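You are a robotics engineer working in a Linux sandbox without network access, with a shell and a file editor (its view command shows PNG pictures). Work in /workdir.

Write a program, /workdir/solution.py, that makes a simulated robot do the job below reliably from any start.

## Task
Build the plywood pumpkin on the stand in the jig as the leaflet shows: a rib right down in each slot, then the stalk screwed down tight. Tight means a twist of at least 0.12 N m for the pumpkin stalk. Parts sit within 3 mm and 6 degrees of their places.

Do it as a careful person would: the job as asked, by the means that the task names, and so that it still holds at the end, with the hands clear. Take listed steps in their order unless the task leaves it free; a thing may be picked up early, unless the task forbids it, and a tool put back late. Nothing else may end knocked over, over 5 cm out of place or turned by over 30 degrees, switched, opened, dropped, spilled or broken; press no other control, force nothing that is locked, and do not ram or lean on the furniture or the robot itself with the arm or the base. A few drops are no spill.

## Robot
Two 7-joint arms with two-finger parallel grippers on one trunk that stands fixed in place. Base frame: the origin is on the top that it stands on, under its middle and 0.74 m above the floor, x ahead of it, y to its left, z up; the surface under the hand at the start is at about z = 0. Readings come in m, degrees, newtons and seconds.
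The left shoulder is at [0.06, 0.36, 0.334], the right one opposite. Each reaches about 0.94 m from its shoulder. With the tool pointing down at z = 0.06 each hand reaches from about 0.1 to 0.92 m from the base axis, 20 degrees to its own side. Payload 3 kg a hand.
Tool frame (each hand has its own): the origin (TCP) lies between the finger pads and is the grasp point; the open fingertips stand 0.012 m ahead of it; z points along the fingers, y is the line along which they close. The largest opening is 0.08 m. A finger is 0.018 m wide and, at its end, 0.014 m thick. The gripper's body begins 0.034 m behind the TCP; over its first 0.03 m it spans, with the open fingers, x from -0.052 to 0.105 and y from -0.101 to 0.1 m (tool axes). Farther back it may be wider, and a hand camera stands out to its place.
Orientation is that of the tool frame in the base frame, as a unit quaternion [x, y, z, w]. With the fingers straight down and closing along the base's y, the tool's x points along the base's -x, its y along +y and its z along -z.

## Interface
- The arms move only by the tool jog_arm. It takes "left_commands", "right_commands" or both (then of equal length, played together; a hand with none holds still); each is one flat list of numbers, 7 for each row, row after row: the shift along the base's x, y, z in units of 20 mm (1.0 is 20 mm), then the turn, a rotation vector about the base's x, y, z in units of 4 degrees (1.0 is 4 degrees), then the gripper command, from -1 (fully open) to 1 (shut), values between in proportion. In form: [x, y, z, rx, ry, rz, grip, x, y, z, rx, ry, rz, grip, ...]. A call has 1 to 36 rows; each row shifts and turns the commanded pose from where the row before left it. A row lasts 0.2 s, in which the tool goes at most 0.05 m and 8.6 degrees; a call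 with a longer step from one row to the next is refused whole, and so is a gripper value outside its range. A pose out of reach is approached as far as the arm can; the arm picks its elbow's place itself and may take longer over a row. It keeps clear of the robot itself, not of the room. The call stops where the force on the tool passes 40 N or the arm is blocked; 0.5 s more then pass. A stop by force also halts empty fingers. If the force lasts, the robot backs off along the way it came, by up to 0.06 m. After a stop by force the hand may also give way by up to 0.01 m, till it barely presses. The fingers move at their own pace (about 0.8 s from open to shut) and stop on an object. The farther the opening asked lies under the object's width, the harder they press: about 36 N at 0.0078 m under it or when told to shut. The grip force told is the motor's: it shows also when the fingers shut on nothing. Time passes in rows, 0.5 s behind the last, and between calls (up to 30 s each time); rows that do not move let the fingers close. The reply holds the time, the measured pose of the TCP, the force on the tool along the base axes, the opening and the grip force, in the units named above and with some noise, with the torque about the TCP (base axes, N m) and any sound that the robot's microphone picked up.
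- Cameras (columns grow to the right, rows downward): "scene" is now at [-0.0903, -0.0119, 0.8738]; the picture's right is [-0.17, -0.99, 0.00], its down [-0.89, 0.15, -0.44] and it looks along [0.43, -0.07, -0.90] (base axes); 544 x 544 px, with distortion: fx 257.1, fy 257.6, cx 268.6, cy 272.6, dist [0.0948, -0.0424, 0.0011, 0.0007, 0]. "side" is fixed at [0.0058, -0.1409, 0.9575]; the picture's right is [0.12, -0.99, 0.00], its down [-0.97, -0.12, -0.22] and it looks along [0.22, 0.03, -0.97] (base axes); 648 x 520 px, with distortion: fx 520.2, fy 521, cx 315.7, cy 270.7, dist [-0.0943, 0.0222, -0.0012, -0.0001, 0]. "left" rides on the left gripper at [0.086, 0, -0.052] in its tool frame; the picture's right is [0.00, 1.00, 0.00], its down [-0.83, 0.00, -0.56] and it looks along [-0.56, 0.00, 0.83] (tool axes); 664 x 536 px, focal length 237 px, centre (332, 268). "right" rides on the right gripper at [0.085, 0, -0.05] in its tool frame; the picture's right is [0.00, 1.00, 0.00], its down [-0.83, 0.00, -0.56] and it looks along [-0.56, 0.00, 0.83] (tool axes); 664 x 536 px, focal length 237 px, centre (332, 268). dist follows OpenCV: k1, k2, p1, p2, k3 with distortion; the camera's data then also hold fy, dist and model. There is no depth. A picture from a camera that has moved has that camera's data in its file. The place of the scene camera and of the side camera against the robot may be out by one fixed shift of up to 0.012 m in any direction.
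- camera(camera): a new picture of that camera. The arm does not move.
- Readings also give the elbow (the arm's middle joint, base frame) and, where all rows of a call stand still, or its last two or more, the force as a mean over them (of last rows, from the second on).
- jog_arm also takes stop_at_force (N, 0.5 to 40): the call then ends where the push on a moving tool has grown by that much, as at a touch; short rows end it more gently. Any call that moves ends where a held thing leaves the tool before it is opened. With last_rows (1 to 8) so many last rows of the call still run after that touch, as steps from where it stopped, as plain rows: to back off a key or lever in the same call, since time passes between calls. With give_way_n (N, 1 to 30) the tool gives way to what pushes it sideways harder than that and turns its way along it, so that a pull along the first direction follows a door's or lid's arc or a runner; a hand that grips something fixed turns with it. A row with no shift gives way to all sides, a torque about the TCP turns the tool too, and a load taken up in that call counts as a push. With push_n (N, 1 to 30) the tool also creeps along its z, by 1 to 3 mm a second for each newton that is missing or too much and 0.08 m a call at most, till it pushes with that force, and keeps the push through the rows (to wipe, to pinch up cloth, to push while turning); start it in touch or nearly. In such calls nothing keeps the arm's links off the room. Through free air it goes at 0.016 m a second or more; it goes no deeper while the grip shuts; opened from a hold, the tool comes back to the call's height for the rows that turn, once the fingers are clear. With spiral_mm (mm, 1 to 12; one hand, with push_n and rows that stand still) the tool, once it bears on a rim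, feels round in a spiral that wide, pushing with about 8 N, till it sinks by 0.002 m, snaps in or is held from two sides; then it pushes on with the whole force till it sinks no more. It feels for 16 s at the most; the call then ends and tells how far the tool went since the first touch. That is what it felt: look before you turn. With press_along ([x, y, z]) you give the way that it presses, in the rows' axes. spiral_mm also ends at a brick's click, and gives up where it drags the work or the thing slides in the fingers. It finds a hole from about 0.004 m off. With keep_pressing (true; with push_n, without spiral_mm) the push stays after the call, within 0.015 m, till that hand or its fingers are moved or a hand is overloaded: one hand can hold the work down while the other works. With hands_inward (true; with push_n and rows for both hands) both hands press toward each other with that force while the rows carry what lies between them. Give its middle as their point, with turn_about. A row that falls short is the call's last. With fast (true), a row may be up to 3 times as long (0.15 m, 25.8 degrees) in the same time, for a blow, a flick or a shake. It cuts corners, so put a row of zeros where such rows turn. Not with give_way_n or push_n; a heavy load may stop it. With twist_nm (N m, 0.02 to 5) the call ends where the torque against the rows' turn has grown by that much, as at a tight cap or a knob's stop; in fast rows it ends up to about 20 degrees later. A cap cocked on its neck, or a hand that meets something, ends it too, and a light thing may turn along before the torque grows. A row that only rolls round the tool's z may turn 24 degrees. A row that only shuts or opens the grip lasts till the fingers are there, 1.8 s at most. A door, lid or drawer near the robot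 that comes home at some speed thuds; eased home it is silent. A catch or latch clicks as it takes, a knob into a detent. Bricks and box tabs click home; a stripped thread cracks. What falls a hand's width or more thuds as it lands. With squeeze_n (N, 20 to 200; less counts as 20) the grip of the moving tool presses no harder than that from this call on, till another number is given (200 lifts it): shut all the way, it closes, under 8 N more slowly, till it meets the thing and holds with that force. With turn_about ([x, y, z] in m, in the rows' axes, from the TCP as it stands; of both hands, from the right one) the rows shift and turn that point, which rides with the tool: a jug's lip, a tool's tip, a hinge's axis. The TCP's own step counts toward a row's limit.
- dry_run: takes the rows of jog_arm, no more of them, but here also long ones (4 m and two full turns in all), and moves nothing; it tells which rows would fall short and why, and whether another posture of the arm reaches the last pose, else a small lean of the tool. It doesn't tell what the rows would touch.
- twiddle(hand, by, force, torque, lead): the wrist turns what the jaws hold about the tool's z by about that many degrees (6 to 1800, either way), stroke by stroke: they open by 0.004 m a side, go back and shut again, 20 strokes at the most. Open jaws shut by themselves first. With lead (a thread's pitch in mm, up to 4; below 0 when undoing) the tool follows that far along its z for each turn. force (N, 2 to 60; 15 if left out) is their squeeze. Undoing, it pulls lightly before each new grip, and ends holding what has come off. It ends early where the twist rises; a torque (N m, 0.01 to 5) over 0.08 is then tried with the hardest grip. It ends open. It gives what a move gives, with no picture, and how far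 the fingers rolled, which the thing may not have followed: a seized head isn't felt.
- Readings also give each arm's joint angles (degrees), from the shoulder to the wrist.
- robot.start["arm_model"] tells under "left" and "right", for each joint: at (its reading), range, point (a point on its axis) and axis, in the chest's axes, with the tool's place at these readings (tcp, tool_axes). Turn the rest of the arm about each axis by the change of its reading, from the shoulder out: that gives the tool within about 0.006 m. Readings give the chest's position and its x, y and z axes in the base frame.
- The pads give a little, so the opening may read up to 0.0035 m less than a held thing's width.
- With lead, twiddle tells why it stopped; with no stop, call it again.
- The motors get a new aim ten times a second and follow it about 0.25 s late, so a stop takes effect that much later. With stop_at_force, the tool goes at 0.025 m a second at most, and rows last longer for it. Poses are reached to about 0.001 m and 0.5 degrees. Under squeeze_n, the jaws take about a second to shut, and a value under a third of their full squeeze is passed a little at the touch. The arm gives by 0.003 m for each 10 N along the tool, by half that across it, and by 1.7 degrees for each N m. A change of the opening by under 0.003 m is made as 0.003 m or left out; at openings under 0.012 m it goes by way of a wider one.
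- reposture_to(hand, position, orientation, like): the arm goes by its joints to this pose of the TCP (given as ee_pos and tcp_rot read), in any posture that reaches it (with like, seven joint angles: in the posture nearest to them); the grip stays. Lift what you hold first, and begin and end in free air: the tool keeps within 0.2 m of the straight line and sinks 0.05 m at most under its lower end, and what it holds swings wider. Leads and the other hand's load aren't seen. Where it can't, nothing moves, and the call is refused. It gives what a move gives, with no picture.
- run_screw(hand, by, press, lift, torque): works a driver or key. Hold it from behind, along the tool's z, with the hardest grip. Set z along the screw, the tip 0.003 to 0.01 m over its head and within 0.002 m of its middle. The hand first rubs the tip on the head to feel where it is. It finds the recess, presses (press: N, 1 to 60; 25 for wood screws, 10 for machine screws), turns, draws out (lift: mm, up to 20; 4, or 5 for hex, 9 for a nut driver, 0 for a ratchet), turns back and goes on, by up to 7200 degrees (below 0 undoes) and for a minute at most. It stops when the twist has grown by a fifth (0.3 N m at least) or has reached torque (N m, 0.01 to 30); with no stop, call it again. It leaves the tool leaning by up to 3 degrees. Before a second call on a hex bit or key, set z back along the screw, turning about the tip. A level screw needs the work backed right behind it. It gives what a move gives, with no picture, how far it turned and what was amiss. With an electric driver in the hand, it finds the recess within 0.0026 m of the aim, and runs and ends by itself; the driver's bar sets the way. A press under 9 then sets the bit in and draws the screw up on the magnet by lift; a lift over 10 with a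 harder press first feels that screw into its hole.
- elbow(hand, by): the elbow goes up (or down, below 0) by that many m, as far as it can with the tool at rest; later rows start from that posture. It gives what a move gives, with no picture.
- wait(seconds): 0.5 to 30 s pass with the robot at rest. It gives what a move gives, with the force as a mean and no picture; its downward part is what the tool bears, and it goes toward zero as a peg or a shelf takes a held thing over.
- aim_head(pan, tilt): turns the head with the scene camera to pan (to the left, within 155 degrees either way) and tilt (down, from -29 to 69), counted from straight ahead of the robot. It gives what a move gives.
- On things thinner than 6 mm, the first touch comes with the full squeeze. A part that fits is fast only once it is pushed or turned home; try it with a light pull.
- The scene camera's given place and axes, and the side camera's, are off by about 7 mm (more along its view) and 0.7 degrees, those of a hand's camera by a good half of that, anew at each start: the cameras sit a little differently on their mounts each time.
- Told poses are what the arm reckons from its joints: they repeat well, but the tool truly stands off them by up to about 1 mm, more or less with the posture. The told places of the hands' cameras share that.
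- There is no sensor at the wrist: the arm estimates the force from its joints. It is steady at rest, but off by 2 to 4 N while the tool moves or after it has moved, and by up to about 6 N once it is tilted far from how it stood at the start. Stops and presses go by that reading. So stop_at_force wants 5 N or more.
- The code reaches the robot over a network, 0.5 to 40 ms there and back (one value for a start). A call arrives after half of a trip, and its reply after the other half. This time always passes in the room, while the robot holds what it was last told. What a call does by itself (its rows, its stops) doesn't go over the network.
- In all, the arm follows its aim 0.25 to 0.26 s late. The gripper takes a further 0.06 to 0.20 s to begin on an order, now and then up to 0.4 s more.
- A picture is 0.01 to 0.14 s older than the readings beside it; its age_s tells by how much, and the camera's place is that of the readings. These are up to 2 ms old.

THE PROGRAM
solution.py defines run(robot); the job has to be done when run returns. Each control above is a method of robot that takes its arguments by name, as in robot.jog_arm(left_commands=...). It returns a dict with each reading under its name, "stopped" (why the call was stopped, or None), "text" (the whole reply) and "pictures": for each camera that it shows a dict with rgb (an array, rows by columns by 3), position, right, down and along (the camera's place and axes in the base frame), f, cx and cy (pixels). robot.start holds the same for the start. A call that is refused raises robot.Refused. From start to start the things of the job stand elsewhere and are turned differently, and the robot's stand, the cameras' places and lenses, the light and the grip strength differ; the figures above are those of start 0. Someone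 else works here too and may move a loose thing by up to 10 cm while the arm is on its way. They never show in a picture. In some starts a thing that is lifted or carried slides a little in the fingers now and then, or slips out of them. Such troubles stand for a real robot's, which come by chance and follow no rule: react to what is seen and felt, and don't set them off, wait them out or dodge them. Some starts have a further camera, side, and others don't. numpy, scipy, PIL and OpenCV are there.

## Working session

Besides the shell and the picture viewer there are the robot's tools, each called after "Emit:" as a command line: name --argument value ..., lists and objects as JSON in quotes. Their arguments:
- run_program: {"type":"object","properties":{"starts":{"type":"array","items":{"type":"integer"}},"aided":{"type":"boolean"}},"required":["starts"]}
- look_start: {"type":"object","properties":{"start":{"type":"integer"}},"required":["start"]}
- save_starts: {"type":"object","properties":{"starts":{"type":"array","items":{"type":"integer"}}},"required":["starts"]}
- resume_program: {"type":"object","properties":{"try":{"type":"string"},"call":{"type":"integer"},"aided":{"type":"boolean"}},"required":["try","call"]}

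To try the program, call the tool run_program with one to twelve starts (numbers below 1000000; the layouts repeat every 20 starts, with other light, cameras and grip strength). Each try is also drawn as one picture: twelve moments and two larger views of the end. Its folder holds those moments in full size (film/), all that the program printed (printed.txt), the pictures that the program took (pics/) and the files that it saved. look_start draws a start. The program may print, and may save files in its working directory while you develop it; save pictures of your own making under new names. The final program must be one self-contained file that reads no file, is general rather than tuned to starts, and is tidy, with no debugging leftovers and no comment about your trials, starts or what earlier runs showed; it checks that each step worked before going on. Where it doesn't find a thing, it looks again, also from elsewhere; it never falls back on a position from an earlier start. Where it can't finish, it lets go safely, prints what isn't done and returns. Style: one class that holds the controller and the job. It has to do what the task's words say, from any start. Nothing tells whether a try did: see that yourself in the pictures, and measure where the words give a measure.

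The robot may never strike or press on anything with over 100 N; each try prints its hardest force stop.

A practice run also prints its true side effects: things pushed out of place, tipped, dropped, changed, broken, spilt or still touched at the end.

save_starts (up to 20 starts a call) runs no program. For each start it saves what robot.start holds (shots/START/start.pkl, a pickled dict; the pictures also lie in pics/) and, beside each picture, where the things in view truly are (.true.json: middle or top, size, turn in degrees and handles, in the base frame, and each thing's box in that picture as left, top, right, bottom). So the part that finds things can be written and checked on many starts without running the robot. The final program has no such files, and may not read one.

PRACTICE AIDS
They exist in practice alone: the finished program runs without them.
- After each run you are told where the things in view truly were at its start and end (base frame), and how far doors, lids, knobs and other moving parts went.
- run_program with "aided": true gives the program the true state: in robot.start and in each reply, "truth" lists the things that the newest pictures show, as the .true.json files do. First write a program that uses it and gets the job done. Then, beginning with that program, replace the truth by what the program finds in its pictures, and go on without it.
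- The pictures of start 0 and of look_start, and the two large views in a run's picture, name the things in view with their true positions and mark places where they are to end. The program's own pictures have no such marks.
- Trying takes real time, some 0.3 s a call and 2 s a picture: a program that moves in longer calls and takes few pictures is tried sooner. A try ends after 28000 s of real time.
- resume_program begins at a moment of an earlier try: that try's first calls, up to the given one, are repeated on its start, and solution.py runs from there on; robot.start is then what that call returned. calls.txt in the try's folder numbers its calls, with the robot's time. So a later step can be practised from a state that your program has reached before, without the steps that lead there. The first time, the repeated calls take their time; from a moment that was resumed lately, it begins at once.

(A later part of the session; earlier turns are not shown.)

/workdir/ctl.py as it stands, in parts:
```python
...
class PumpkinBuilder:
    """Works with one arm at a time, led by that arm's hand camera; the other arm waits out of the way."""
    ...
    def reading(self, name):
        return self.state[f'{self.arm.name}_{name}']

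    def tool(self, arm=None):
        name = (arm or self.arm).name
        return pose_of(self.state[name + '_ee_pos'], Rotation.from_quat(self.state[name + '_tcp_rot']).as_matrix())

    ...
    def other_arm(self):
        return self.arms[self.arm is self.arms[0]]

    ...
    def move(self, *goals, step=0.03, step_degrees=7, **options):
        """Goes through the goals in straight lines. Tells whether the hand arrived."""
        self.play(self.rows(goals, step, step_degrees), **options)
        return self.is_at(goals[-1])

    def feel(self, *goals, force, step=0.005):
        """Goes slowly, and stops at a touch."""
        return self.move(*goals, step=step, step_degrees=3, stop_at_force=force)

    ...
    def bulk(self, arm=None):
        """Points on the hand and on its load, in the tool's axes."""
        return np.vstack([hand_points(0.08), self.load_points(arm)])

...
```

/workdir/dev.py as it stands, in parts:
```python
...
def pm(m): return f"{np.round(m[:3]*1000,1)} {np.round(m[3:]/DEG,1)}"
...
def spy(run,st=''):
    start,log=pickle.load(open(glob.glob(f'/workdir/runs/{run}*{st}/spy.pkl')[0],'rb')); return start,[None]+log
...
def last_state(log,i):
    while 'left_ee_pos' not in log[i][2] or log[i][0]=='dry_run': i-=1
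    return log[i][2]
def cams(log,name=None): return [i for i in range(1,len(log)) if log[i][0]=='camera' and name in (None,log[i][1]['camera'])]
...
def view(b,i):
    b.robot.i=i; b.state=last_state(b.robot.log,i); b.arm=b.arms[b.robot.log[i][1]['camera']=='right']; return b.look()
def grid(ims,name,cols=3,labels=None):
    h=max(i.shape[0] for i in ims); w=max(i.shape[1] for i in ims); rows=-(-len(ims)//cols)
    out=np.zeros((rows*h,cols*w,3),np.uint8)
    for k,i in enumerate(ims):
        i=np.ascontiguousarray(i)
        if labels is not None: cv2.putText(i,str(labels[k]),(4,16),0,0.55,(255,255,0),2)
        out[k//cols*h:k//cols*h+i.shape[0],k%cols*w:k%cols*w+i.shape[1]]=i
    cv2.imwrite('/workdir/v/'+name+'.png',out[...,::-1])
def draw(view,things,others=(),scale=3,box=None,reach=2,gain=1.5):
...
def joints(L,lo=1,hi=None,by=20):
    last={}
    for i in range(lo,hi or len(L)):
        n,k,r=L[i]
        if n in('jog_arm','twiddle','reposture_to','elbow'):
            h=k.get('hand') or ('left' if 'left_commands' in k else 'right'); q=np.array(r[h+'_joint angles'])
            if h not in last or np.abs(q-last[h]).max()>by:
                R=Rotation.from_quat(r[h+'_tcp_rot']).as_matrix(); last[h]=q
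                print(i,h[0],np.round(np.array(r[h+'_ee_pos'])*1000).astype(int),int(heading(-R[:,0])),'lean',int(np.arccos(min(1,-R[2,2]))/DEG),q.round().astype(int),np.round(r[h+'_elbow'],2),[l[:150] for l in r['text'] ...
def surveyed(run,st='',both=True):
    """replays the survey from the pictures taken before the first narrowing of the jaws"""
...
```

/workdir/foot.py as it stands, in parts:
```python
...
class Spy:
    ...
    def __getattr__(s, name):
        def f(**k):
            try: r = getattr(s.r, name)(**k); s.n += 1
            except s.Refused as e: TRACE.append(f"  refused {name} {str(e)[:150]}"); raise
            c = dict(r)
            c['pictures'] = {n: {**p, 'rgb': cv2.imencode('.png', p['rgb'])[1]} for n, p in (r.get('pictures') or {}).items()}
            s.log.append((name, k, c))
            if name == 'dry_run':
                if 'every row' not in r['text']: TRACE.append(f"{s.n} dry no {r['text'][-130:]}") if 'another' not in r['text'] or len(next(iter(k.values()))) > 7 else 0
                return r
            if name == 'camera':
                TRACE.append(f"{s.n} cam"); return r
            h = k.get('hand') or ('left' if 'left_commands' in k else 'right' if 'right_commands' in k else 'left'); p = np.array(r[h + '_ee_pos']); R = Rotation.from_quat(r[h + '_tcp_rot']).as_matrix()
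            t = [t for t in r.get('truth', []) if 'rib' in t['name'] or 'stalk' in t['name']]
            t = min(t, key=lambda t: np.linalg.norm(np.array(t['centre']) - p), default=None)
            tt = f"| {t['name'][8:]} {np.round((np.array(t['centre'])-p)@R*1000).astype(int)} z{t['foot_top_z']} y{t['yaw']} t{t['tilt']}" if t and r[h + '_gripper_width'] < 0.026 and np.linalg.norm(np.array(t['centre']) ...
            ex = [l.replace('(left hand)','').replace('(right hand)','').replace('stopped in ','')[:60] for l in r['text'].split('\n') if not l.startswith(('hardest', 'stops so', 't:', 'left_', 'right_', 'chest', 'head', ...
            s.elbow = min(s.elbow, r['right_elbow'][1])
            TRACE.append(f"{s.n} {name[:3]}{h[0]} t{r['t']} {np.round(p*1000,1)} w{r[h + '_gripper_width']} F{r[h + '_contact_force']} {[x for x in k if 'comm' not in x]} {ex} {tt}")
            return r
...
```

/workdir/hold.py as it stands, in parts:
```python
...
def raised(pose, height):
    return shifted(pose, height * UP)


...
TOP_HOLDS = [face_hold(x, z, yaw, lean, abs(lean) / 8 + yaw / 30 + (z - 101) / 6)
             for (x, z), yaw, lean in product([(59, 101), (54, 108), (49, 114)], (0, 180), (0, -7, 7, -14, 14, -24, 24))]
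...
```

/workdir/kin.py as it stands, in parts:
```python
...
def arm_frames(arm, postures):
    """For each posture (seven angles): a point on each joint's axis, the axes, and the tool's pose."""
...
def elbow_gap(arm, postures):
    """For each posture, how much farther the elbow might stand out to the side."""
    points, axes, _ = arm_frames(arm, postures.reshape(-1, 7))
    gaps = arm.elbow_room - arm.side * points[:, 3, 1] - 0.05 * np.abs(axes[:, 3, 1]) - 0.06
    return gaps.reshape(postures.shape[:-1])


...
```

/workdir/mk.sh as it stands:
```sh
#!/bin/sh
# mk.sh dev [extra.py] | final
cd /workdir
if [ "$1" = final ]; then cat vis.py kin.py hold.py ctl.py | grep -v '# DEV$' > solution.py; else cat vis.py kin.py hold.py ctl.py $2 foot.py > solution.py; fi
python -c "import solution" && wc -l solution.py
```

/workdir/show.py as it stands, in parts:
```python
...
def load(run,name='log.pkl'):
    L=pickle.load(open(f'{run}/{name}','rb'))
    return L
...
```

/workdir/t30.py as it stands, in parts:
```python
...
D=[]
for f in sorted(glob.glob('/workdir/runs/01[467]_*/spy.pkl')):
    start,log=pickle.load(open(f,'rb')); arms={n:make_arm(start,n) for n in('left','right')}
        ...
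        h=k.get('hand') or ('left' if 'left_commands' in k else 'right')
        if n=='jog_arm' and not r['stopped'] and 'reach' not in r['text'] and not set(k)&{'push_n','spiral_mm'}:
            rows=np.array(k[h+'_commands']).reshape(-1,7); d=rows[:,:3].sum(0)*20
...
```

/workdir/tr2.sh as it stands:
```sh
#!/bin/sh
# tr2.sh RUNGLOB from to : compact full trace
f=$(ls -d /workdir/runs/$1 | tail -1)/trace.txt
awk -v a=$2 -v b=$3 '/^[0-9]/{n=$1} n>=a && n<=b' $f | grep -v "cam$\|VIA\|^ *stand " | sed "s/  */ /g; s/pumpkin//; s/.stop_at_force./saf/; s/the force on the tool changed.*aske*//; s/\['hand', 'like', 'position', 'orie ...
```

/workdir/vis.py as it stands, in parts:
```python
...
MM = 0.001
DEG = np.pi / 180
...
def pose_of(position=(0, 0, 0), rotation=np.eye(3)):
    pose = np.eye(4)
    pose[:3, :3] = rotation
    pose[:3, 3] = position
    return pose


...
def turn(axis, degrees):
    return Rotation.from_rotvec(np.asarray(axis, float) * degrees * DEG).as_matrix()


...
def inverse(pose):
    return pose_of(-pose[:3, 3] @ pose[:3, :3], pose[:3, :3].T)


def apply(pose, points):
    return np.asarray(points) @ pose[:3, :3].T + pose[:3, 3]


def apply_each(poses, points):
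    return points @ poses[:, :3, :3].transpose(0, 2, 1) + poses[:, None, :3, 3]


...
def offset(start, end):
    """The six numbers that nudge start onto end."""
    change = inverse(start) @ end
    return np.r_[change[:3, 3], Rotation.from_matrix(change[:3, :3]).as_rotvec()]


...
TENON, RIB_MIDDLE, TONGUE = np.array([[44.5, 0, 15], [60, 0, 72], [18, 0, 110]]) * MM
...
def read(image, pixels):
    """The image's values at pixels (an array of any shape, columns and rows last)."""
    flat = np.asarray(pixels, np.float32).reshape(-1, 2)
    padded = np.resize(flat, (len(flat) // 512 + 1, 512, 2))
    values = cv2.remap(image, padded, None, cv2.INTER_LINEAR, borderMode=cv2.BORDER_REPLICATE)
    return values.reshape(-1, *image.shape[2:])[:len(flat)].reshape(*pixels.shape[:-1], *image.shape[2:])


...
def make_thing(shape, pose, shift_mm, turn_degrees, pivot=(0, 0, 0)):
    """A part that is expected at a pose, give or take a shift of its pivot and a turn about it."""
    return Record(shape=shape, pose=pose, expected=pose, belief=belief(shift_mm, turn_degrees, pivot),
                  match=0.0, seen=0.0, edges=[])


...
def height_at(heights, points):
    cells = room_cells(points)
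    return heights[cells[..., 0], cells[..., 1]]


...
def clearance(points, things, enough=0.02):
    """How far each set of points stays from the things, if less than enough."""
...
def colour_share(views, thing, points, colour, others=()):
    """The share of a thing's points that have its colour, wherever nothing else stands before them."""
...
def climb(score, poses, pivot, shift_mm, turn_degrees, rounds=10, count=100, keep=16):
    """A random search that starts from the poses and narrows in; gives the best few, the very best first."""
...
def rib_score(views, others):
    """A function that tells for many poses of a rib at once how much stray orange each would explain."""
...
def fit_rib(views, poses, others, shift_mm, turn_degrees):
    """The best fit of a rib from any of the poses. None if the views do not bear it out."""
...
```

```bash
cd /workdir && W=140 ./tr2.sh 017_start34 80 400 'LOST|FOUND|SHOWN|own|BACK|SLID|gap|thud|left the|plan|carry b|spot|meet'; W=140 ./tr2.sh 017_start38 80 400 'LOST|FOUND|SHOWN|own|BACK|SLID|thud|left the|NOSW|spot|meet|edge'
```

```text
 plan right 20.0 hold [ 59. 0. 101.] [180. 0. 180.] 0.024 lean 0 [47.7, 16.7, 0.9, 124.9, 0.2, 38.6, -41.6]
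 gap -0.7 [[1.0, -0.1], [0.8, 0.4]]
 plan right 14.1 hold [ 59. 0. 101.] [180. 0. 180.] 0.024 lean 0 [51.0, 11.2, 2.9, 133.4, -0.6, 35.5, -35.5]
117 jogr [363.1 59.7 145.6] w F[-1.0, 0.6, 1.5] ['row 4 : the held thing left the tool; the commanded pose is '] | rib [ 9 -2 79] z[0.009, 0
 LOST [0.363 0.06 0.116]
 spot [0.364 0.057 0.064] ('[364.1 0.6 0.7] [-0. 0.2 89.5]', 0.92)
 FOUND [363.3 1.6 0.8] [-0. 0.2 89.6] [0.364 0.06 0.071] 0.94 0.95
 loose plans 202 [0.5 1.4 1.7 2.2]
 plan right 0.5 hold [ 59. 0. 101.] [180. 0. 180.] 0.024 lean 0 [54.2, 11.1, 0.1, 133.3, -0.4, 35.7, -35.0]
 SHOWN (array([ 58.3, 0.5, 123.3]), '[ -1.7 -1.2 -21.3] [-0.1 1.2 0.3]', 0.86)
 own view [2.1 0.6 0. ] [-0.2 0. -0.3] 0.84 0.62
 BACKOFF
 BACKOFF
 SHOWN (array([ 59.3, 0.5, 130. ]), '[-3.8 -0.5 -6.3] [0.2 0.3 0.1]', 0.82)
 own view [1.8 0.1 0.5] [-0.4 0.1 -0.3] 0.87 0.62
 BACKOFF
 gap -0.9 [[1.2, -0.2], [0.8, -0.4]]
 plan right 20.8 hold [ 59. 0. 101.] [180. 0. 180.] 0.024 lean 0 [56.1, 6.3, 4.3, 140.5, -1.3, 33.4, -28.4]
 gap -0.7 [[0.9, -0.1], [0.6, 0.2]]
 plan left 21.8 hold [ 59. 0. 101.] [180. 0. 180.] 0.024 lean 0 [52.5, 50.3, 20.1, 71.2, -17.3, 60.9, -15.9]
 gap -0.1 [[0.3, 0.1], [0.1, 0.1]]
 plan left 15.6 hold [ 59. 0. 101.] [180. 0. 180.] 0.024 lean 0 [56.3, 45.0, 19.3, 80.4, -16.1, 56.9, -11.0]
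 gap -0.6 [[0.8, -0.7], [0.6, -0.4]]
 plan left 24.9 hold [ 49. 0. 114.] [180. 0. 180.] 0.024 lean 0 [60.6, 53.6, 1.5, 60.0, -1.1, 66.7, -28.0]
 gap -0.5 [[0.0, -0.2], [0.1, 0.1]]
 plan left 0.8 hold [ 0. 0. 28.] [-180. 0. -135.] 0.044 lean 0 [33.7, 62.7, 55.6, 88.1, -56.9, 60.9, -73.1]
 STALK SLID
200 jogl [ 429.5 -319.4 158.6] w F[0.0, 1.9, -2.2] ['row 4 : the held thing left the tool; the commanded pose is '] 
 LOST [ 0.43 -0.328 0.116]
 spot [ 0.431 -0.322 0.075] ('[ 429.8 -270.4 -0.4] [ 0. -0. -90.1]', 0.93)
 FOUND [ 430. -270.7 -0.4] [ -0. -0. -90.1] [ 0.43 -0.328 0.071] 0.94 0.99
```

```bash
cd /workdir && W=170 ./tr2.sh 017_start34 150 222 | grep -v " rep[lr]"; python - <<'EOF'
exec(open('/workdir/dev.py').read())
st,L=spy('017','start34')
print([l for l in L[117][2]['text'].split('\n') if 'left the' in l])
st,L=spy('017','start28')
for i in (194,): print([l for l in L[i][2]['text'].split('\n') if 'row' in l])
print(last_state(L,317)['right_joint angles'])
st,L=spy('017','start30')
for i in range(100,140):
    if L[i][0]=='jog_arm' and L[i][2]['stopped']: print([l for l in L[i][2]['text'].split('\n') if 'row' in l]); break
EOF
```

```text
 FOUND [363.3 1.6 0.8] [-0. 0.2 89.6] [0.364 0.06 0.071] 0.94 0.95
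 loose plans 202 [0.5 1.4 1.7 2.2]
159 jogr [363.6 61.8 156.3] w24 F[-1.0, -0.3, 3.2] | rib [10 -1 89] z[0.009, 0.125] y90.0 t0
 plan right 0.5 hold [ 59. 0. 101.] [180. 0. 180.] 0.024 lean 0 [54.2, 11.1, 0.1, 133.3, -0.4, 35.7, -35.0]
 pre ('[ 0.2 0.8 -0.5] [0.4 0.1 0.4]', 0.89)
161 jogr [363.4 61.5 156.3] w24 F[-1.0, -0.3, 3.1] | rib [10 -2 89] z[0.009, 0.125] y90.0 t0
162 jogr [363.9 61.1 106. ] w24 F[-0.2, -0.8, 1.9] [saf] | rib [10 -1 39] z[0.009, 0.125] y90.0 t0
163 jogr [363.1 61.5 100.8] w24 F[0.3, -1.4, 3.2] [saf] | rib [10 -2 34] z[0.009, 0.125] y90.0 t0
164 jogr [363.3 61.5 100.8] w08 F[1.1, -1.4, 3.0] | rib [10 -2 34] z[0.009, 0.125] y90.0 t0
165 jogr [362.6 61.1 145.7] w077 F[-1.0, -1.2, 0.0] [saf] | rib [ 9 -1 57] z[0.031, 0.148] y90.0 t1
 held [([[0.0, -0.4, -0.0], [0.0, -0.5, -0.0]], 0.29, 0.0), ([[-1.1, -0.4, -0.8], [-0.7, -0.5, -0.7]], 0.37, 0.44)]
169 jogr [363. 61.1 305.9] w077 F[-0.6, -2.1, 0.4] | rib [ 9 -1 56] z[0.191, 0.308] y90.0 t1
172 jogr [312.4 131.9 197.8] w077 F[-0.4, -0.6, 1.8] | rib [10 0 56] z[0.091, 0.201] y145.0 t23
 SHOWN (array([ 58.3, 0.5, 123.3]), '[ -1.7 -1.2 -21.3] [-0.1 1.2 0.3]', 0.86)
 own view [2.1 0.6 0. ] [-0.2 0. -0.3] 0.84 0.62
 carry 1
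181 jogr [364.1 -78.1 168.3] w077 F[-0.6, 1.0, 1.7] | rib [ 9 -1 56] z[0.054, 0.171] y90.0 t1
 held [([[0.0, 0.3, 0.0], [0.0, 0.1, 0.0]], 0.81, 0.44), ([[-0.1, 0.3, 0.3], [0.1, 0.1, 0.4]], 0.86, 0.44)]
 BACKOFF
183 jogr [363.8 -78.1 199.1] w077 F[-0.1, -0.9, -0.5] [saf] | rib [ 9 -1 56] z[0.085, 0.201] y90.0 t1
184 jogr [364.4 -77.9 253.6] w077 F[-1.9, -1.1, 2.4] | rib [ 8 -1 55] z[0.139, 0.256] y90.0 t1
 held [([[-0.0, 0.4, -0.0], [-0.0, 0.1, -0.0]], 0.86, 0.62), ([[0.1, 0.4, -0.1], [-0.0, 0.1, -0.2]], 0.87, 0.62)]
 carry 2
187 jogr [364.1 -78.2 168.2] w074 F[-0.4, 0.1, 2.5] | rib [11 -1 62] z[0.048, 0.164] y90.0 t0
 held [([[-0.0, 0.3, 0.0], [-0.0, -0.0, 0.0]], 0.5, 0.33), ([[-1.4, 0.3, -1.0], [-0.8, -0.0, -0.9]], 0.52, 0.11)]
 BACKOFF
189 jogr [364.1 -78.2 198.4] w074 F[-2.4, -0.7, -0.1] [saf] | rib [11 -1 62] z[0.078, 0.194] y90.0 t0
190 jogr [363.8 -78.5 254.3] w074 F[-1.2, 0.1, -0.5] | rib [11 -1 62] z[0.134, 0.25] y90.0 t0
 held [([[0.0, -0.3, 0.0], [0.0, -0.2, 0.0]], 0.51, 0.31), ([[2.0, -0.3, -0.3], [1.1, -0.1, -0.6]], 0.58, 0.92)]
194 jogr [394.5 -79. 305.9] w074 F[-2.5, -0.6, 0.5] | rib [10 0 62] z[0.186, 0.302] y90.0 t0
197 jogr [309.4 122.6 218.1] w074 F[-0.4, -0.9, 3.0] | rib [12 0 62] z[0.106, 0.216] y145.0 t23
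 SHOWN (array([ 59.3, 0.5, 130. ]), '[-3.8 -0.5 -6.3] [0.2 0.3 0.1]', 0.82)
 own view [1.8 0.1 0.5] [-0.4 0.1 -0.3] 0.87 0.62
 carry 1
206 jogr [364.4 -77.5 174.7] w074 F[-0.6, 0.9, -0.6] | rib [11 -1 62] z[0.054, 0.171] y90.0 t1
 held [([[-0.0, 0.3, -0.0], [-0.0, 0.0, -0.0]], 0.83, 0.0), ([[0.2, 0.3, -0.7], [-0.2, 0.0, -0.8]], 0.82, 0.33)]
 BACKOFF
208 jogr [364.1 -77.1 204. ] w074 F[0.0, -0.5, -0.3] [saf] | rib [10 -1 62] z[0.084, 0.2] y90.0 t1
209 jogr [364.2 -77.2 260.2] w074 F[-2.2, 0.3, 2.2] | rib [10 -1 62] z[0.14, 0.256] y90.0 t1
 held [([[0.0, 0.2, -0.0], [0.0, 0.0, -0.0]], 0.86, 0.44), ([[0.4, 0.1, -0.6], [-0.8, 0.0, -0.9]], 0.93, 0.92)]
 carry 2
212 jogr [363.7 -75.8 175. ] w074 F[-1.0, 1.5, 0.4] | rib [10 0 62] z[0.055, 0.171] y90.0 t0
 held [([[0.0, 0.1, -0.0], [0.0, 0.0, -0.0]], 0.9, 0.56), ([[0.1, 0.1, -0.1], [0.3, 0.0, -0.0]], 0.86, 0.78)]
214 jogr [364.3 -75.5 129.3] w074 F[-1.0, -0.9, 3.0] [saf] ['row 25 : '] | rib [11 -1 62] z[0.009, 0.125] y90.0 t0
 gap -0.9 [[1.2, -0.2], [0.8, -0.4]]
215 jogr [364.4 -75.5 129.3] w243 F[-0.8, -1.3, 2.6] | rib [10 -1 62] z[0.009, 0.125] y90.0 t0
216 jogr [364.3 -77.2 184.6] w243 F[-1.0, -0.3, 0.5] 
 check 90 [0.2 0.1 0.1] 0.93 63
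220 jogr [364.5 -76.8 197. ] w243 F[-0.1, -1.3, -0.8] 
['stopped in row 4 (right hand): the held thing left the tool; the commanded pose is now the measured one']
['stopped in row 5 (right hand): the force on the tool passed its limit at 40 N (the readings are from after the stop); the commanded pose is now the measured one']
[150.1, 58.1, -124.0, 149.8, 45.4, 77.1, 25.6]
["stopped in row 25 (right hand): the force on the tool changed by as much as was asked; the commanded pose now lies on the row's line, as far along as the tool got"]
```

```bash
cd /workdir && cat > t32.py <<'EOF'
exec(open('/workdir/dev.py').read())
st,L=spy('017','start28')
joints(L,262,320,12)
b,L=surveyed('017','start33')
ims=[]
C=[c for c in cams(L) if 255<c<330]
for i in C:
    s=last_state(L,i); h=L[i][1]['camera']
    if 0.012<s[h+'_gripper_width']<0.036 and abs(s[h+'_gripper_width']-0.024)>0.0005:
        v=view(b,i); ims.append((255*(v.rgb[60:445,130:530]/255*1.5).clip(0,1)**0.8).astype(np.uint8)); print(i,s[h+'_gripper_width'])
grid(ims,'a',4)
EOF
python t32.py | cut -c1-200; ./tr2.sh 017_start33 260 275; grep -h "^    grip " runs/016_start1/trace.txt
```

```text
268 l [180 -64 199] 31 lean 12 [ 14 -10  64 145  -5  42 113] [0.03 0.29 0.65] []
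270 l [180 -64  69] 32 lean 12 [-46 -26 130 145  23  24  97] [-0.02  0.18  0.59] []
274 l [192 -59  14] 32 lean 11 [-59 -34 143 142  32  19  89] [-0.02  0.14  0.56] []
281 l [191 -58 200] 32 lean 11 [ -2 -22  79 145  15  44  97] [-0.04  0.28  0.63] []
282 l [392 154 269] -123 lean 50 [  10  -10    2  144   47   77 -137] [0.08 0.35 0.66] []
288 r [330  30 366] 145 lean 51 [  52  -24   16  154   74   -5 -151] [ 0.01 -0.39  0.65] []
290 r [363  80 318] 144 lean 50 [ 108  -10  -43  152   39  -20 -125] [ 0.11 -0.34  0.66] []
292 r [385 110 286] 145 lean 50 [116   7 -66 147 -24 -23 -66] [ 0.1  -0.26  0.64] []
296 l [444 231 344] -123 lean 50 [   4   -9   -5  131   39   92 -135] [0.09 0.36 0.66] []
297 l [387 360 764] 0 lean 0 [ -4 -15   2  65   1 130  -1] [0.06 0.36 0.66] []
300 r [ 361 -163  151] -29 lean 0 [ 144   38 -101  159   57   46   24] [-0.04 -0.19  0.59] []
307 r [ 359 -162  238] -27 lean 1 [ 152   49 -118  156   49   65   24] [-0.1  -0.2   0.57] []
310 r [ 362 -161  151] -30 lean 0 [ 144   38 -100  158   56   46   25] [-0.04 -0.19  0.59] []
313 r [ 362 -161  238] -30 lean 0 [ 153   48 -118  156   47   62   28] [-0.1  -0.2   0.57] []
317 r [ 362 -161  306] -30 lean 0 [ 150   58 -124  150   45   77   26] [-0.12 -0.18  0.54] []
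    survey 10 [ 4.6 -1.  -4.9] [-0.2  0.3 -0.8] [ 314.  -134.6    0. ] [0.  0.1 0.1] [0.91, 0.95, 0.96, 0.92, 0.94, 0.94, 0.97] [ 162.  -211.9   -0.1] [-0.1 -0.1 -2.7] ('[ 429.1 -136.1    1. ] [-0.   
271 0.0279
261 repr [134.1 151.5 197.5] w24 F[0.8, -0.7, 0.2]  
263 jogr [133.9 150.8 67.7] w44 F[2.4, -0.5, 0.2] 
 plan right 30.5 hold [66. -9. 42.5] [ 90. 60. 180.] 0.044 lean 0 [34.1, 32.8, 43.7, 130.7, -44.6, 32.1, -174.8]
 pre ('[-0. -0.8 -0.4] [-0.7 -0.4 -0.3]', 0.88)
265 jogr [134.2 150.7 68.1] w44 F[2.7, -0.6, 0.1] 
266 jogr [135.6 151.3 17.9] w44 F[1.1, 0.0, 0.2] [saf] 
267 jogr [134.8 151.7 12.5] w439 F[-0.1, -1.2, 0.7] [saf] ['row 4 : '] 
268 jogr [134.7 151.6 13.4] w44 F[0.3, -0.6, 0.0] 
269 jogr [134.7 151.6 13.3] w279 F[0.2, -0.6, -0.1] 
270 jogr [134.7 151.2 58. ] w279 F[1.1, -0.2, -1.8] [saf] 
 edge held None
 LAYDOWN
274 jogr [135.1 151.1 198.8] w279 F[1.9, 0.1, -0.8] 
275 repr [160. 146.5 197.3] w279 F[2.0, -1.1, -0.9]  
    grip [-0.2 -0.   0.5] [0.  0.  0.2] 0.82 0.92
    grip [ 0.1 -0.5  0.3] [-0.1  0.2  0.4] 0.77 0.92
    grip [ 0.1 -0.4 -0. ] [0.1 0.  0.4] 0.76 0.85
    grip [-0.1  1.3  0.4] [ 0.   0.2 -0.5] 0.79 0.62
    grip [-0.5  0.1  0.5] [0.  0.1 0. ] 0.95 0.92
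    grip [-0.2  0.3  0.3] [-0.  0. -0.] 0.95 0.92
```

View /workdir/v/a.png

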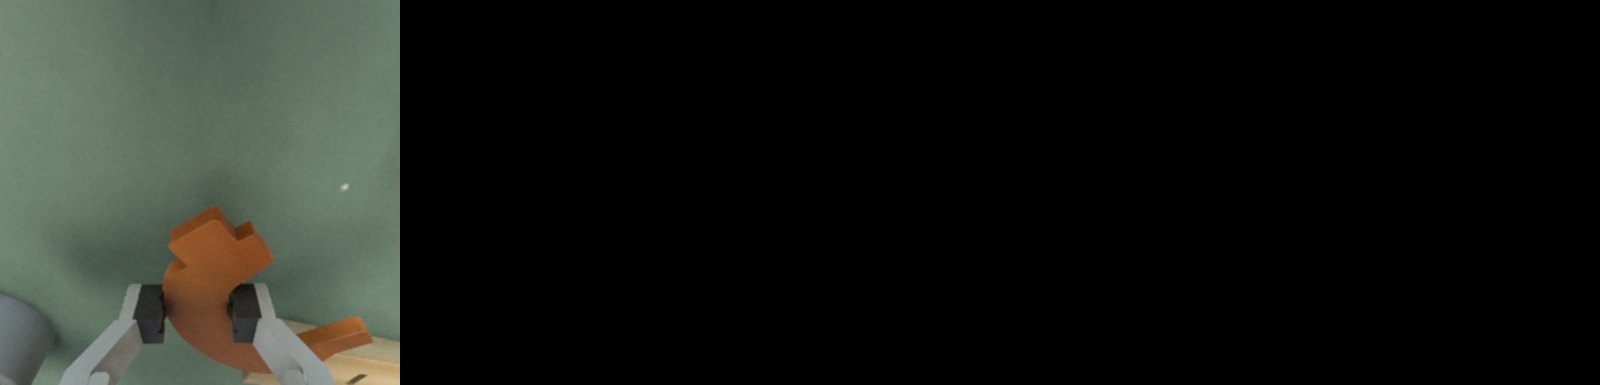

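```bash
cd /workdir && cat > t33.py <<'EOF'
exec(open('/workdir/dev.py').read())
b,L=surveyed('017','start33')
v=view(b,271)
hold=min(OTHER_HOLDS,key=lambda h: np.abs(h.pose-pose_of(np.array([66,-9,42.5])*MM,Rotation.from_euler('xyz',[90,60,180],degrees=True).as_matrix())).sum())
held=inverse(hold.pose)
t=time.time()
tips=pose_of([0,0,0.009])
starts=[v.tool@tips@pose_of(rotation=turn([0,1,0],a))@inverse(tips)@held for a in range(-80,81,4)]
g=climb(rib_score([v],[]),starts,inverse(held)[:3,3],1.5,5,count=400)
rib=fit_rib([v],[v.tool@held,*g[:2]],[],2,4)
print(time.time()-t, rib and (pm(offset(v.tool@held,rib.pose)),rib.match,rib.orange))
for p in g: print(pm(offset(v.tool@held,p)))
r2=make_thing(RIB,v.tool@held,2,4,RIB_CENTRE); r3=make_thing(RIB,g[0],2,4,RIB_CENTRE); fit([v],[r3],[],reaches=(5,4,3,2,2)); print(r3.match,colour_share([v],r3,RIB_POINTS,'orange',[]))
grid([draw(v,[r],box=(240,240,520,445),scale=2.2) for r in (r2,r3)],'a',2)
print([ {k:t[k] for k in t if k not in('name','box')} for t in L[271][2]['truth'] if 'rib' in t['name']])
EOF
python t33.py | tail -6 | cut -c1-300
```

```text
0.09610652923583984 ('[ 3.8  0.7 -4.5] [ 0.1 -3.7  0.3]', 0.5629960866687771, 0.9329323371251425)
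[-4.2 17.2 41.4] [ 9.8 25.7 11.8]
[ 5.5 29.  10.2] [ 9.5  2.5 -6.8]
[ 7.3 29.4  6.4] [10.6 -1.7 -7.6]
0.152317880794702 0.9251695819842962
[{'centre': [0.346, -0.054, 0.079], 'size': [0.076, 0.008, 0.116], 'yaw': 159.0, 'tilt': 7, 'foot_top_z': [0.02, 0.139]}, {'centre': [0.384, -0.019, 0.074], 'size': [0.076, 0.008, 0.116], 'yaw': 100.0, 'tilt': 9, 'foot_top_z': [0.012, 0.136]}, {'centre': [0.433, -0.036, 0.072], 'size': [0.076, 0.008
```

View /workdir/v/a.png

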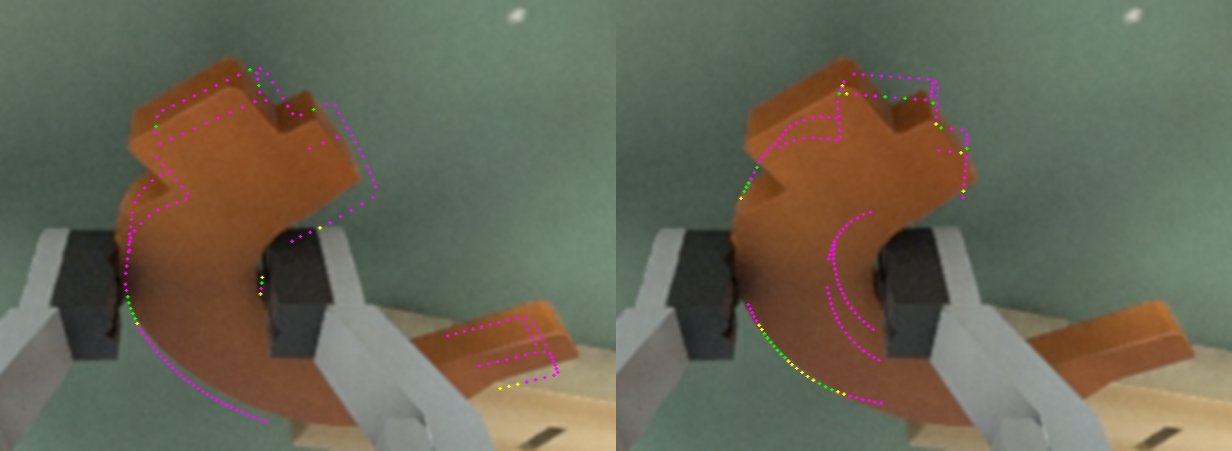

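```bash
cd /workdir && cat > t33.py <<'EOF'
exec(open('/workdir/dev.py').read())
b,L=surveyed('017','start33')
v=view(b,271)
hold=min(OTHER_HOLDS,key=lambda h: np.abs(h.pose-pose_of(np.array([66,-9,42.5])*MM,Rotation.from_euler('xyz',[90,60,180],degrees=True).as_matrix())).sum())
held=inverse(hold.pose)
tips=pose_of([0,0,0.009]); best=[]
for reaches in ((5,4,3,2,2),(12,9,6,4,3,2,2)):
  for a,c in product((0,-15,15),(0,-7,7)):
    t=time.time()
    p=v.tool@tips@pose_of(rotation=turn([0,1,0],a)@turn(UP,c))@inverse(tips)@held
    r=make_thing(RIB,p,3,6,apply(inverse(held),tips[:3,3])); fit([v],[r],[],reaches=reaches); best.append(r)
    print(len(reaches),a,c,round(r.match,2),pm(offset(v.tool@held,r.pose)),round(time.time()-t,2))
EOF
python t33.py | tail -18 | cut -c1-300
```

```text
5 0 0 0.54 [ 3.8  0.6 -4.1] [ 0.  -3.6  0.4] 0.02
5 0 -7 0.81 [ 4.4  0.8 -6.5] [ 0.5 -4.9  0.1] 0.01
5 0 7 0.32 [-4.9 -9.4  3.2] [-1.8  5.2  6.4] 0.01
5 -15 0 0.3 [ 3.2 11.3 -0.8] [10.2 -2.1 -2.5] 0.01
5 -15 -7 0.21 [ 6.9 16.5 -5.1] [11.6 -6.7 -6.1] 0.01
5 -15 7 0.13 [-4.9 15.9 10.5] [12.8  7.9 -6.4] 0.01
5 15 0 0.14 [  1.5 -17.6   0.3] [-13.4  -0.    5.3] 0.01
5 15 -7 0.19 [  5.  -13.   -5.4] [-10.8  -4.9   3.3] 0.01
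5 15 7 0.15 [ -5.4 -15.7  13.9] [-10.9  10.6   7.4] 0.01
7 0 0 0.81 [ 4.4  0.8 -6.5] [ 0.5 -4.9  0.1] 0.02
7 0 -7 0.82 [ 4.4  0.8 -6.5] [ 0.5 -4.9  0.1] 0.02
7 0 7 0.33 [-5.5 -8.2  5.5] [-1.4  7.2  7. ] 0.02
7 -15 0 0.36 [ 4.8  6.3 -4.6] [ 7.5 -5.   0.1] 0.02
7 -15 -7 0.36 [ 5.5  1.6 -7.3] [ 4.2 -6.5  1.7] 0.02
7 -15 7 0.32 [ 1.1 16.5  3.8] [14.1  3.2 -7.4] 0.02
7 15 0 0.15 [  1.7 -16.6  -1.1] [-12.9  -0.9   4.2] 0.02
7 15 -7 0.28 [ 4.4 -9.1 -5.6] [-9.1 -4.6  0.9] 0.02
7 15 7 0.28 [ 0.2 -6.5  6. ] [-5.2  2.2  3. ] 0.02
```

```bash
cd /workdir && grep -h "^    gap" runs/01[467]*/trace.txt | python -c "
import sys,ast,numpy as np
ok=[];bad=[]
for l in sys.stdin:
    p=l.split(None,2); (bad if float(p[1])>2 else ok).append([float(p[1]),*np.ravel(ast.literal_eval(p[2]))])
ok=np.array(ok); print(len(ok),ok.mean(0).round(2),ok.std(0).round(2),ok.min(0),ok.max(0)); print(np.array(bad))"
cat > t34.py <<'EOF'
exec(open('/workdir/dev.py').read())
A=[];B=[];C=[]
for f in sorted(glob.glob('/workdir/runs/01[67]_*/spy.pkl')):
    start,log=pickle.load(open(f,'rb')); log=[l for l in log if l[0] not in('dry_run','camera')]
    for (n0,k0,r0),(n,k,r) in zip(log,log[1:]):
        if n0=='reposture_to' and n=='jog_arm' and k0['hand']+'_commands' in k and not r['stopped'] and 'reach' not in r['text']:
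            h=k0['hand']; d=np.array(k[h+'_commands']).reshape(-1,7)[:,:3].sum(0)*20
            p=np.array(r[h+'_ee_pos'])*1000
            A.append(p-d-np.array(k0['position'])*1000); B.append(p-d-np.array(r0[h+'_ee_pos'])*1000); C.append((np.array(r0[h+'_ee_pos'])-k0['position'])*1000)
print(len(A),np.std(A,0).round(2),np.std(B,0).round(2),np.std(C,0).round(2))
EOF
python t34.py
```

```text
50 [-0.32  0.36 -0.12  0.35 -0.04] [0.83 0.41 0.52 0.41 0.5 ] [-4.3 -0.8 -1.4 -0.9 -1.3] [0.7 1.2 0.9 0.9 1. ]
[[10.6  0.2  0.2  0.4 -0.1]
 [12.3 -0.4 -1.2 -0.2 -0.8]
 [11.8 -0.   0.4 -0.2  0.2]
 [12.2 -1.4 -0.9 -1.4 -0.9]
 [10.8  0.6 -0.2  0.9  0.3]
 [10.9  0.1 -0.2 -0.1 -0.1]
 [11.3 -0.2 -0.2 -0.1 -0.4]
 [10.6  0.5  0.3  0.6  0.2]
 [11.7  0.2  0.6  0.1  0.4]
 [10.8 -0.2 -0.6 -0.1 -0.4]
 [11.   0.2 -0.   0.5  0.5]
 [13.3 -0.2  1.6  0.   1.9]
 [10.7  0.2  0.3  0.3 -0.2]
 [12.3 -1.6 -0.4 -1.  -0.6]
 [20.2 -0.6 -1.1  0.2 -0.9]
 [10.9  0.3 -0.4  0.4 -0.4]
 [12.   0.3 -0.2  0.1 -0. ]
 [11.1  0.2  0.3 -0.1  0.5]
 [12.7 -0.3 -0.9 -0.2 -0.7]
 [12.4 -0.5 -1.1 -0.5 -0.6]]
118 [0.31 0.32 0.57] [0.43 0.42 0.68] [0.37 0.31 0.34]
```

```bash
cd /workdir && cat > t35.py <<'EOF'
exec(open('/workdir/dev.py').read())
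import re
for f in sorted(glob.glob('/workdir/runs/01[467]_*/spy.pkl')):
    start,log=pickle.load(open(f,'rb')); log=[None]+log
    T=open(f.replace('spy.pkl','trace.txt')).read().split('\n')
    for i in range(1,len(log)):
        n,k,r=log[i]
        if 'spiral_mm' in k:
            h='left' if 'left_commands' in k else 'right'; r0=log[i-1][2]
            R=Rotation.from_quat(r0[h+'_tcp_rot']).as_matrix(); S=np.stack([-R[:,0],R[:,1],UP],1)*[-1,-1,1]
            j=next(j for j,l in enumerate(T) if l.startswith(f'{i-1} jog'))
            ribs=[min([t for t in q['truth'] if 'rib' in t['name']],key=lambda t:np.linalg.norm(np.array(t['centre'])-q[h+'_ee_pos'])) for q in (r0,r)]
            print(f[14:25],i,h[0],T[j+1].strip()[:38],'| went',np.round((np.array(r[h+'_ee_pos'])-r0[h+'_ee_pos'])@S*1000,1),'dt',round(r['t']-r0['t'],1),ribs[0]['foot_top_z'][0],'F',np.round(np.array(r0[h+'_contact_force'])@S,1),(r['stopped'] or '')[:24])
EOF
python t35.py
```

```text
014_start19 126 r gap 10.6 [[0.2, 0.2], [0.4, -0.1]] | went [ -4.1   1.2 -10.7] dt 6.9 0.02 F [ 0.2 -0.3  1.8] stopped in row 1 (right 
014_start4/ 130 r gap 12.3 [[-0.4, -1.2], [-0.2, -0.8]] | went [ -1.2  -1.3 -12.8] dt 3.8 0.022 F [-0.7 -0.9  1. ] stopped in row 1 (right 
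014_start4/ 235 l gap 11.8 [[-0.0, 0.4], [-0.2, 0.2]] | went [ -0.9   0.7 -13.9] dt 17.7 0.021 F [0.6 0.8 0.1] 
016_start19 130 r gap 12.2 [[-1.4, -0.9], [-1.4, -0.9]] | went [ -1.7  -1.1 -12.4] dt 3.6 0.022 F [-1.8 -0.1  2.6] stopped in row 1 (right 
016_start19 152 r gap 10.8 [[0.6, -0.2], [0.9, 0.3]] | went [ -3.7   0.1 -11.1] dt 8.3 0.02 F [ 1.4  0.3 -0.2] stopped in row 1 (right 
016_start2/ 110 r gap 10.9 [[0.1, -0.2], [-0.1, -0.1]] | went [ -4.1   0.6 -11.8] dt 17.9 0.02 F [ 1.2 -0.3  0.7] 
016_start2/ 131 r gap 11.3 [[-0.2, -0.2], [-0.1, -0.4]] | went [ -4.1  -1.6 -12. ] dt 18.1 0.021 F [-0.2  0.6 -0.2] 
016_start2/ 174 l gap 10.6 [[0.5, 0.3], [0.6, 0.2]] | went [  0.4  -0.9 -11.6] dt 17.7 0.02 F [ 1.9 -2.7 -0.8] 
016_start8/ 211 l gap 11.7 [[0.2, 0.6], [0.1, 0.4]] | went [  2.5   0.2 -11.7] dt 2.5 0.021 F [ 0.6 -1.8  1.8] stopped in row 1 (left h
017_start25 144 r gap 10.8 [[-0.2, -0.6], [-0.1, -0.4]] | went [ -1.    0.7 -11.2] dt 2.8 0.021 F [ 0.9 -0.8  1.1] stopped in row 1 (right 
017_start25 166 r gap 11.0 [[0.2, -0.0], [0.5, 0.5]] | went [ -0.7   1.8 -11.6] dt 17.9 0.021 F [ 0.3  0.4 -0.8] 
017_start25 189 l gap 13.3 [[-0.2, 1.6], [0.0, 1.9]] | went [ -0.6   1.5 -13.7] dt 4.2 0.023 F [-0.4  1.5  0.9] stopped in row 1 (left h
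017_start25 211 l gap 10.7 [[0.2, 0.3], [0.3, -0.2]] | went [ -4.5   1.9 -10.4] dt 9.2 0.02 F [-2.8  1.8 -1.3] stopped in row 1 (left h
017_start28 144 r gap 12.3 [[-1.6, -0.4], [-1.0, -0.6]] | went [-0.9 -1.2 -4.7] dt 16.9 0.022 F [ 1.4 -0.4 -0.8] 
017_start28 303 r gap 20.2 [[-0.6, -1.1], [0.2, -0.9]] | went [-1.5  0.1 -7.6] dt 17.1 0.028 F [-0.5  1.9  0.2] 
017_start30 123 r gap 10.9 [[0.3, -0.4], [0.4, -0.4]] | went [ -2.1  -0.8 -12.1] dt 18.1 0.021 F [ 0.4  1.1 -0.2] 
017_start30 145 r gap 12.0 [[0.3, -0.2], [0.1, -0.0]] | went [  0.4  -0.  -12.1] dt 3.0 0.021 F [ 1.6  0.6 -0.6] stopped in row 1 (right 
017_start33 102 r gap 11.1 [[0.2, 0.3], [-0.1, 0.5]] | went [ -4.7   3.1 -11.5] dt 8.3 0.021 F [-1.4  1.8  0.1] stopped in row 1 (right 
017_start33 167 l gap 12.7 [[-0.3, -0.9], [-0.2, -0.7]] | went [ 0.8 -6.8 -3.3] dt 17.2 0.022 F [0.7 1.3 1. ] 
017_start38 141 r gap 12.4 [[-0.5, -1.1], [-0.5, -0.6]] | went [ -1.2   0.6 -12.7] dt 4.0 0.022 F [-0.2 -0.8  2.2] stopped in row 1 (right 
```

```bash
cd /workdir && cat > mkex8.py <<'EOF'
exec(open('/workdir/dev.py').read())
run,st,i=sys.argv[1],sys.argv[2],int(sys.argv[3])
start,L=spy(run,st); k=L[i][1]; h='left' if 'left_commands' in k else 'right'; s=last_state(L,i-1)
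T=pose_of(s[h+'_ee_pos'],Rotation.from_quat(s[h+'_tcp_rot']).as_matrix())
for w in np.array(k[h+'_commands']).reshape(-1,7): T=pose_of(T[:3,3]+w[:3]*0.02,Rotation.from_rotvec(w[3:6]*4*DEG).as_matrix()@T[:3,:3])
T=raised(T,0.004)
open('ex8.py','w').write(f"DOWN=np.array({T.tolist()}); HAND='{h}'; START={ {k:start[k] for k in ('arm_model','chest position')} }\n"+open('ex8b.py').read())
EOF
cat > ex8b.py <<'EOF'
def run(robot):
    robot.start={**START,**robot.start}
    b=PumpkinBuilder(robot); b.arm=b.arms[HAND=='right']; b.arm.opening=0
    held=inverse(TOP_HOLDS[0].pose); goal=DOWN@held
    def err(): return (apply(inverse(goal)@b.tool()@held,np.array([TENON,TONGUE]))-[TENON,TONGUE])*1000
    out=[]
    def peck(r,l,force=6):
        g=goal@pose_of([r*MM,l*MM,0])
        b.move(raised(g,0.016)@inverse(held),step=0.004); b.feel(raised(g,0.007)@inverse(held),force=force,step=0.0015)
        e=err(); return e
    rng=np.random.default_rng(1); E=[]
    for r,l in [(0,0)]*3+list(rng.normal(size=(37,2))*[0.6,0.3]):
        e=peck(r,l); tag=''
        if e[0,2]>9 and len(E)>25:
            b.feel(raised(b.tool(),-0.006),force=14,step=0.001); tag=f'>{err()[0,2]:.1f}'
        E.append(e); out.append((e[0,0],f'{e[0,0]:.1f},{e[0,1]:.1f},{e[1,1]:.1f}:'+('ok' if e[0,2]<9 else f'{e[0,2]:.1f}')+tag))
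    print(' '.join(o[1] for o in out))
EOF
python mkex8.py 017 start33 101 && ./mk.sh dev ex8.py
```

```text
1914 solution.py
```

Emit:
resume_program --try "017_start33" --call 101 --aided true

```text
start 33: the program ran to its end; ended at 225 s after 82 calls; force stops 0; side effects: pk rib3 is still touched; picture: runs/019_start33/film.png
truly, at the start (base frame, m): pumpkin rib middle [0.25, 0.051, 0.067], turned 90.0 degrees; pumpkin rib middle [0.315, 0.051, 0.067], turned 90.0 degrees; pumpkin rib middle [0.38, 0.051, 0.067], turned 90.0 degrees; pumpkin rib middle [0.25, -0.321, 0.067], turned -90.0 degrees; pumpkin rib middle [0.315, -0.321, 0.067], turned -90.0 degrees; pumpkin rib middle [0.38, -0.321, 0.067], turned -90.0 degrees; pumpkin stalk middle [0.163, -0.212, 0.021], turned 121.0 degrees; pumpkin leaflet middle [0.526, -0.142, 0.133], turned -93.0 degrees; bow-tie wedge middle [0.345, 0.2, 0.007], turned -20.0 degrees; slotted oak stand middle [0.315, -0.135, 0.064], turned -90.0 degrees
truly, at the end (base frame, m): pumpkin rib middle [0.25, 0.051, 0.067], turned 90.0 degrees; pumpkin rib middle [0.315, 0.051, 0.067], turned 90.0 degrees; pumpkin rib middle [0.357, -0.111, 0.075], turned 30.0 degrees; pumpkin rib middle [0.25, -0.321, 0.067], turned -90.0 degrees; pumpkin rib middle [0.315, -0.321, 0.067], turned -90.0 degrees; pumpkin rib middle [0.38, -0.321, 0.067], turned -90.0 degrees; pumpkin stalk middle [0.163, -0.212, 0.021], turned 121.0 degrees; slotted oak stand middle [0.314, -0.135, 0.064], turned -90.0 degrees; pumpkin leaflet middle [0.526, -0.142, 0.133], turned -93.0 degrees; bow-tie wedge middle [0.345, 0.2, 0.007], turned -20.0 degrees; bow-tie wedge middle [0.275, 0.2, 0.007], turned -120.0 degrees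; grooved frame rail middle [0.31, 0.27, 0.011], turned 0.0 degrees
-0.3,-0.2,-0.1:ok -0.5,-0.0,-0.6:ok 0.2,-0.1,0.2:ok -0.1,-0.4,0.0:ok 0.2,-0.1,0.2:ok 0.4,0.1,-0.3:10.8 -0.2,0.2,0.6:ok -0.3,-0.0,-0.2:ok 0.5,-0.5,0.0:ok 0.1,-0.2,-0.5:ok -0.2,0.3,-0.1:ok 0.6,-0.5,-0.8:ok 0.4,0.2,0.4:ok -0.1,-0.9,-1.2:ok 1.1,0.3,-0.1:11.2 -1.0,-1.3,-1.3:ok -0.2,-0.2,-0.2:ok 0.2,-0.0,-0.1:10.6 1.6,-0.2,-0.2:10.9 0.3,0.6,0.7:11.0 0.4,0.0,0.3:ok 0.1,-0.1,-0.7:10.7 0.1,0.2,0.6:ok 0.1,-0.1,-0.7:ok 0.2,0.5,0.6:ok 0.4,0.0,-0.0:ok -0.0,-0.5,0.0:ok 0.2,0.1,0.0:ok 0.1,0.2,0.1:ok 0.2,0.3,0.2:ok 0.7,-0.1,-0.2:ok 0.2,-0.6,-0.3:ok -0.0,-0.0,-0.6:ok -0.3,0.1,0.4:ok -0.4,-1.0,-1.0:ok 0.1,-0.1,0.1:ok 0.6,0.2,0.2:ok -0.4,-0.1,0.2:10.5>4.5 0.4,-0.3,-0.2:10.1>4.5 -0.5,-0.8,-0.8:ok
-0.305 []
```

```bash
cd /workdir; grep -B3 -A2 NOSWING runs/017_start38/trace.txt | cut -c1-120 | head -12; cat > t36.py <<'EOF'
exec(open('/workdir/dev.py').read())
def gaps(self,start,end):
    postures, space, other = np.linspace(start, end, 20), self.space(), self.other_arm()
    hands = apply_each(arm_frames(self.arm, postures)[2], self.bulk()[::2])
    beside = cKDTree(apply(self.tool(other), self.bulk(other))).query(hands, distance_upper_bound=0.03)[0]
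    g = np.array([elbow_gap(self.arm, postures), self.arm.elbow_room - (self.arm.side * hands[..., 1]).max(1),
                         (hands[..., 2] - np.minimum(height_at(space.heights, hands), TALLEST)).min(1) - 0.015,
                         clearance(hands, space.things) - 0.015, beside.min(1) - 0.02])
    print((g[:,0]*1000).round(),(g.min(1)*1000).round(),g.argmin(1),(g[:,-1]*1000).round())
b,L=surveyed('017','start33')
b.arm=b.arms[1]
i=next(i for i in range(300,700) if L[i][0]!='dry_run' and L[i][0]!='camera' and np.abs(np.array(L[i][2]['right_joint angles'])-[33,42,23,80,-17,61,-121]).max()<1.5); b.state=L[i][2]
q=np.array(b.reading('joint angles')); print(i,b.tool()[:3,3])
gaps(b,q,REST); gaps(b,q,np.array([51,6,0,112,0,63,6.]))
im=(np.minimum(b.space().heights,0.3)/0.3*255).astype(np.uint8)[::-1,::-1]; cv2.imwrite('v/a.png',cv2.resize(im,None,fx=3,fy=3,interpolation=0))
EOF
python t36.py | tail -3
```

```text
38 cam
41 repl t36.3 [ 374.8 -158.6  200. ] w0.08 F[0.6, 1.9, -1.0] ['hand', 'like', 'position', 'orientation'] [] 
43 cam
    NOSWING [  58.   19.    0.  114.    0.   48. -181.] [ 56.  14.   0. 121.   0.  45. -79.]
    NOSWING [  58.   19.    0.  114.    0.   48. -181.] [ 37.  15.  20. 120.  -7.  45. -74.]
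    NOSWING [  58.   19.    0.  114.    0.   48. -181.] [ 18.  19.  40. 120. -16.  47. -68.]
48 repl t42.4 [ 338.  -130.4  199.7] w0.08 F[0.9, 0.8, -1.0] ['hand', 'like', 'position', 'orientation'] [] 
50 cam
364 [0.527  0.1986 0.1976]
[213. 583. -57.   5.  inf] [ 20.  25. -57.  -5.  inf] [19 19  0  1  0] [ 20.  25. 737.   5.  inf]
[213. 583. -57.   5.  inf] [128. 462. -57.   4.  inf] [19 19  0  4  0] [128. 462. 297.   5.  inf]
```

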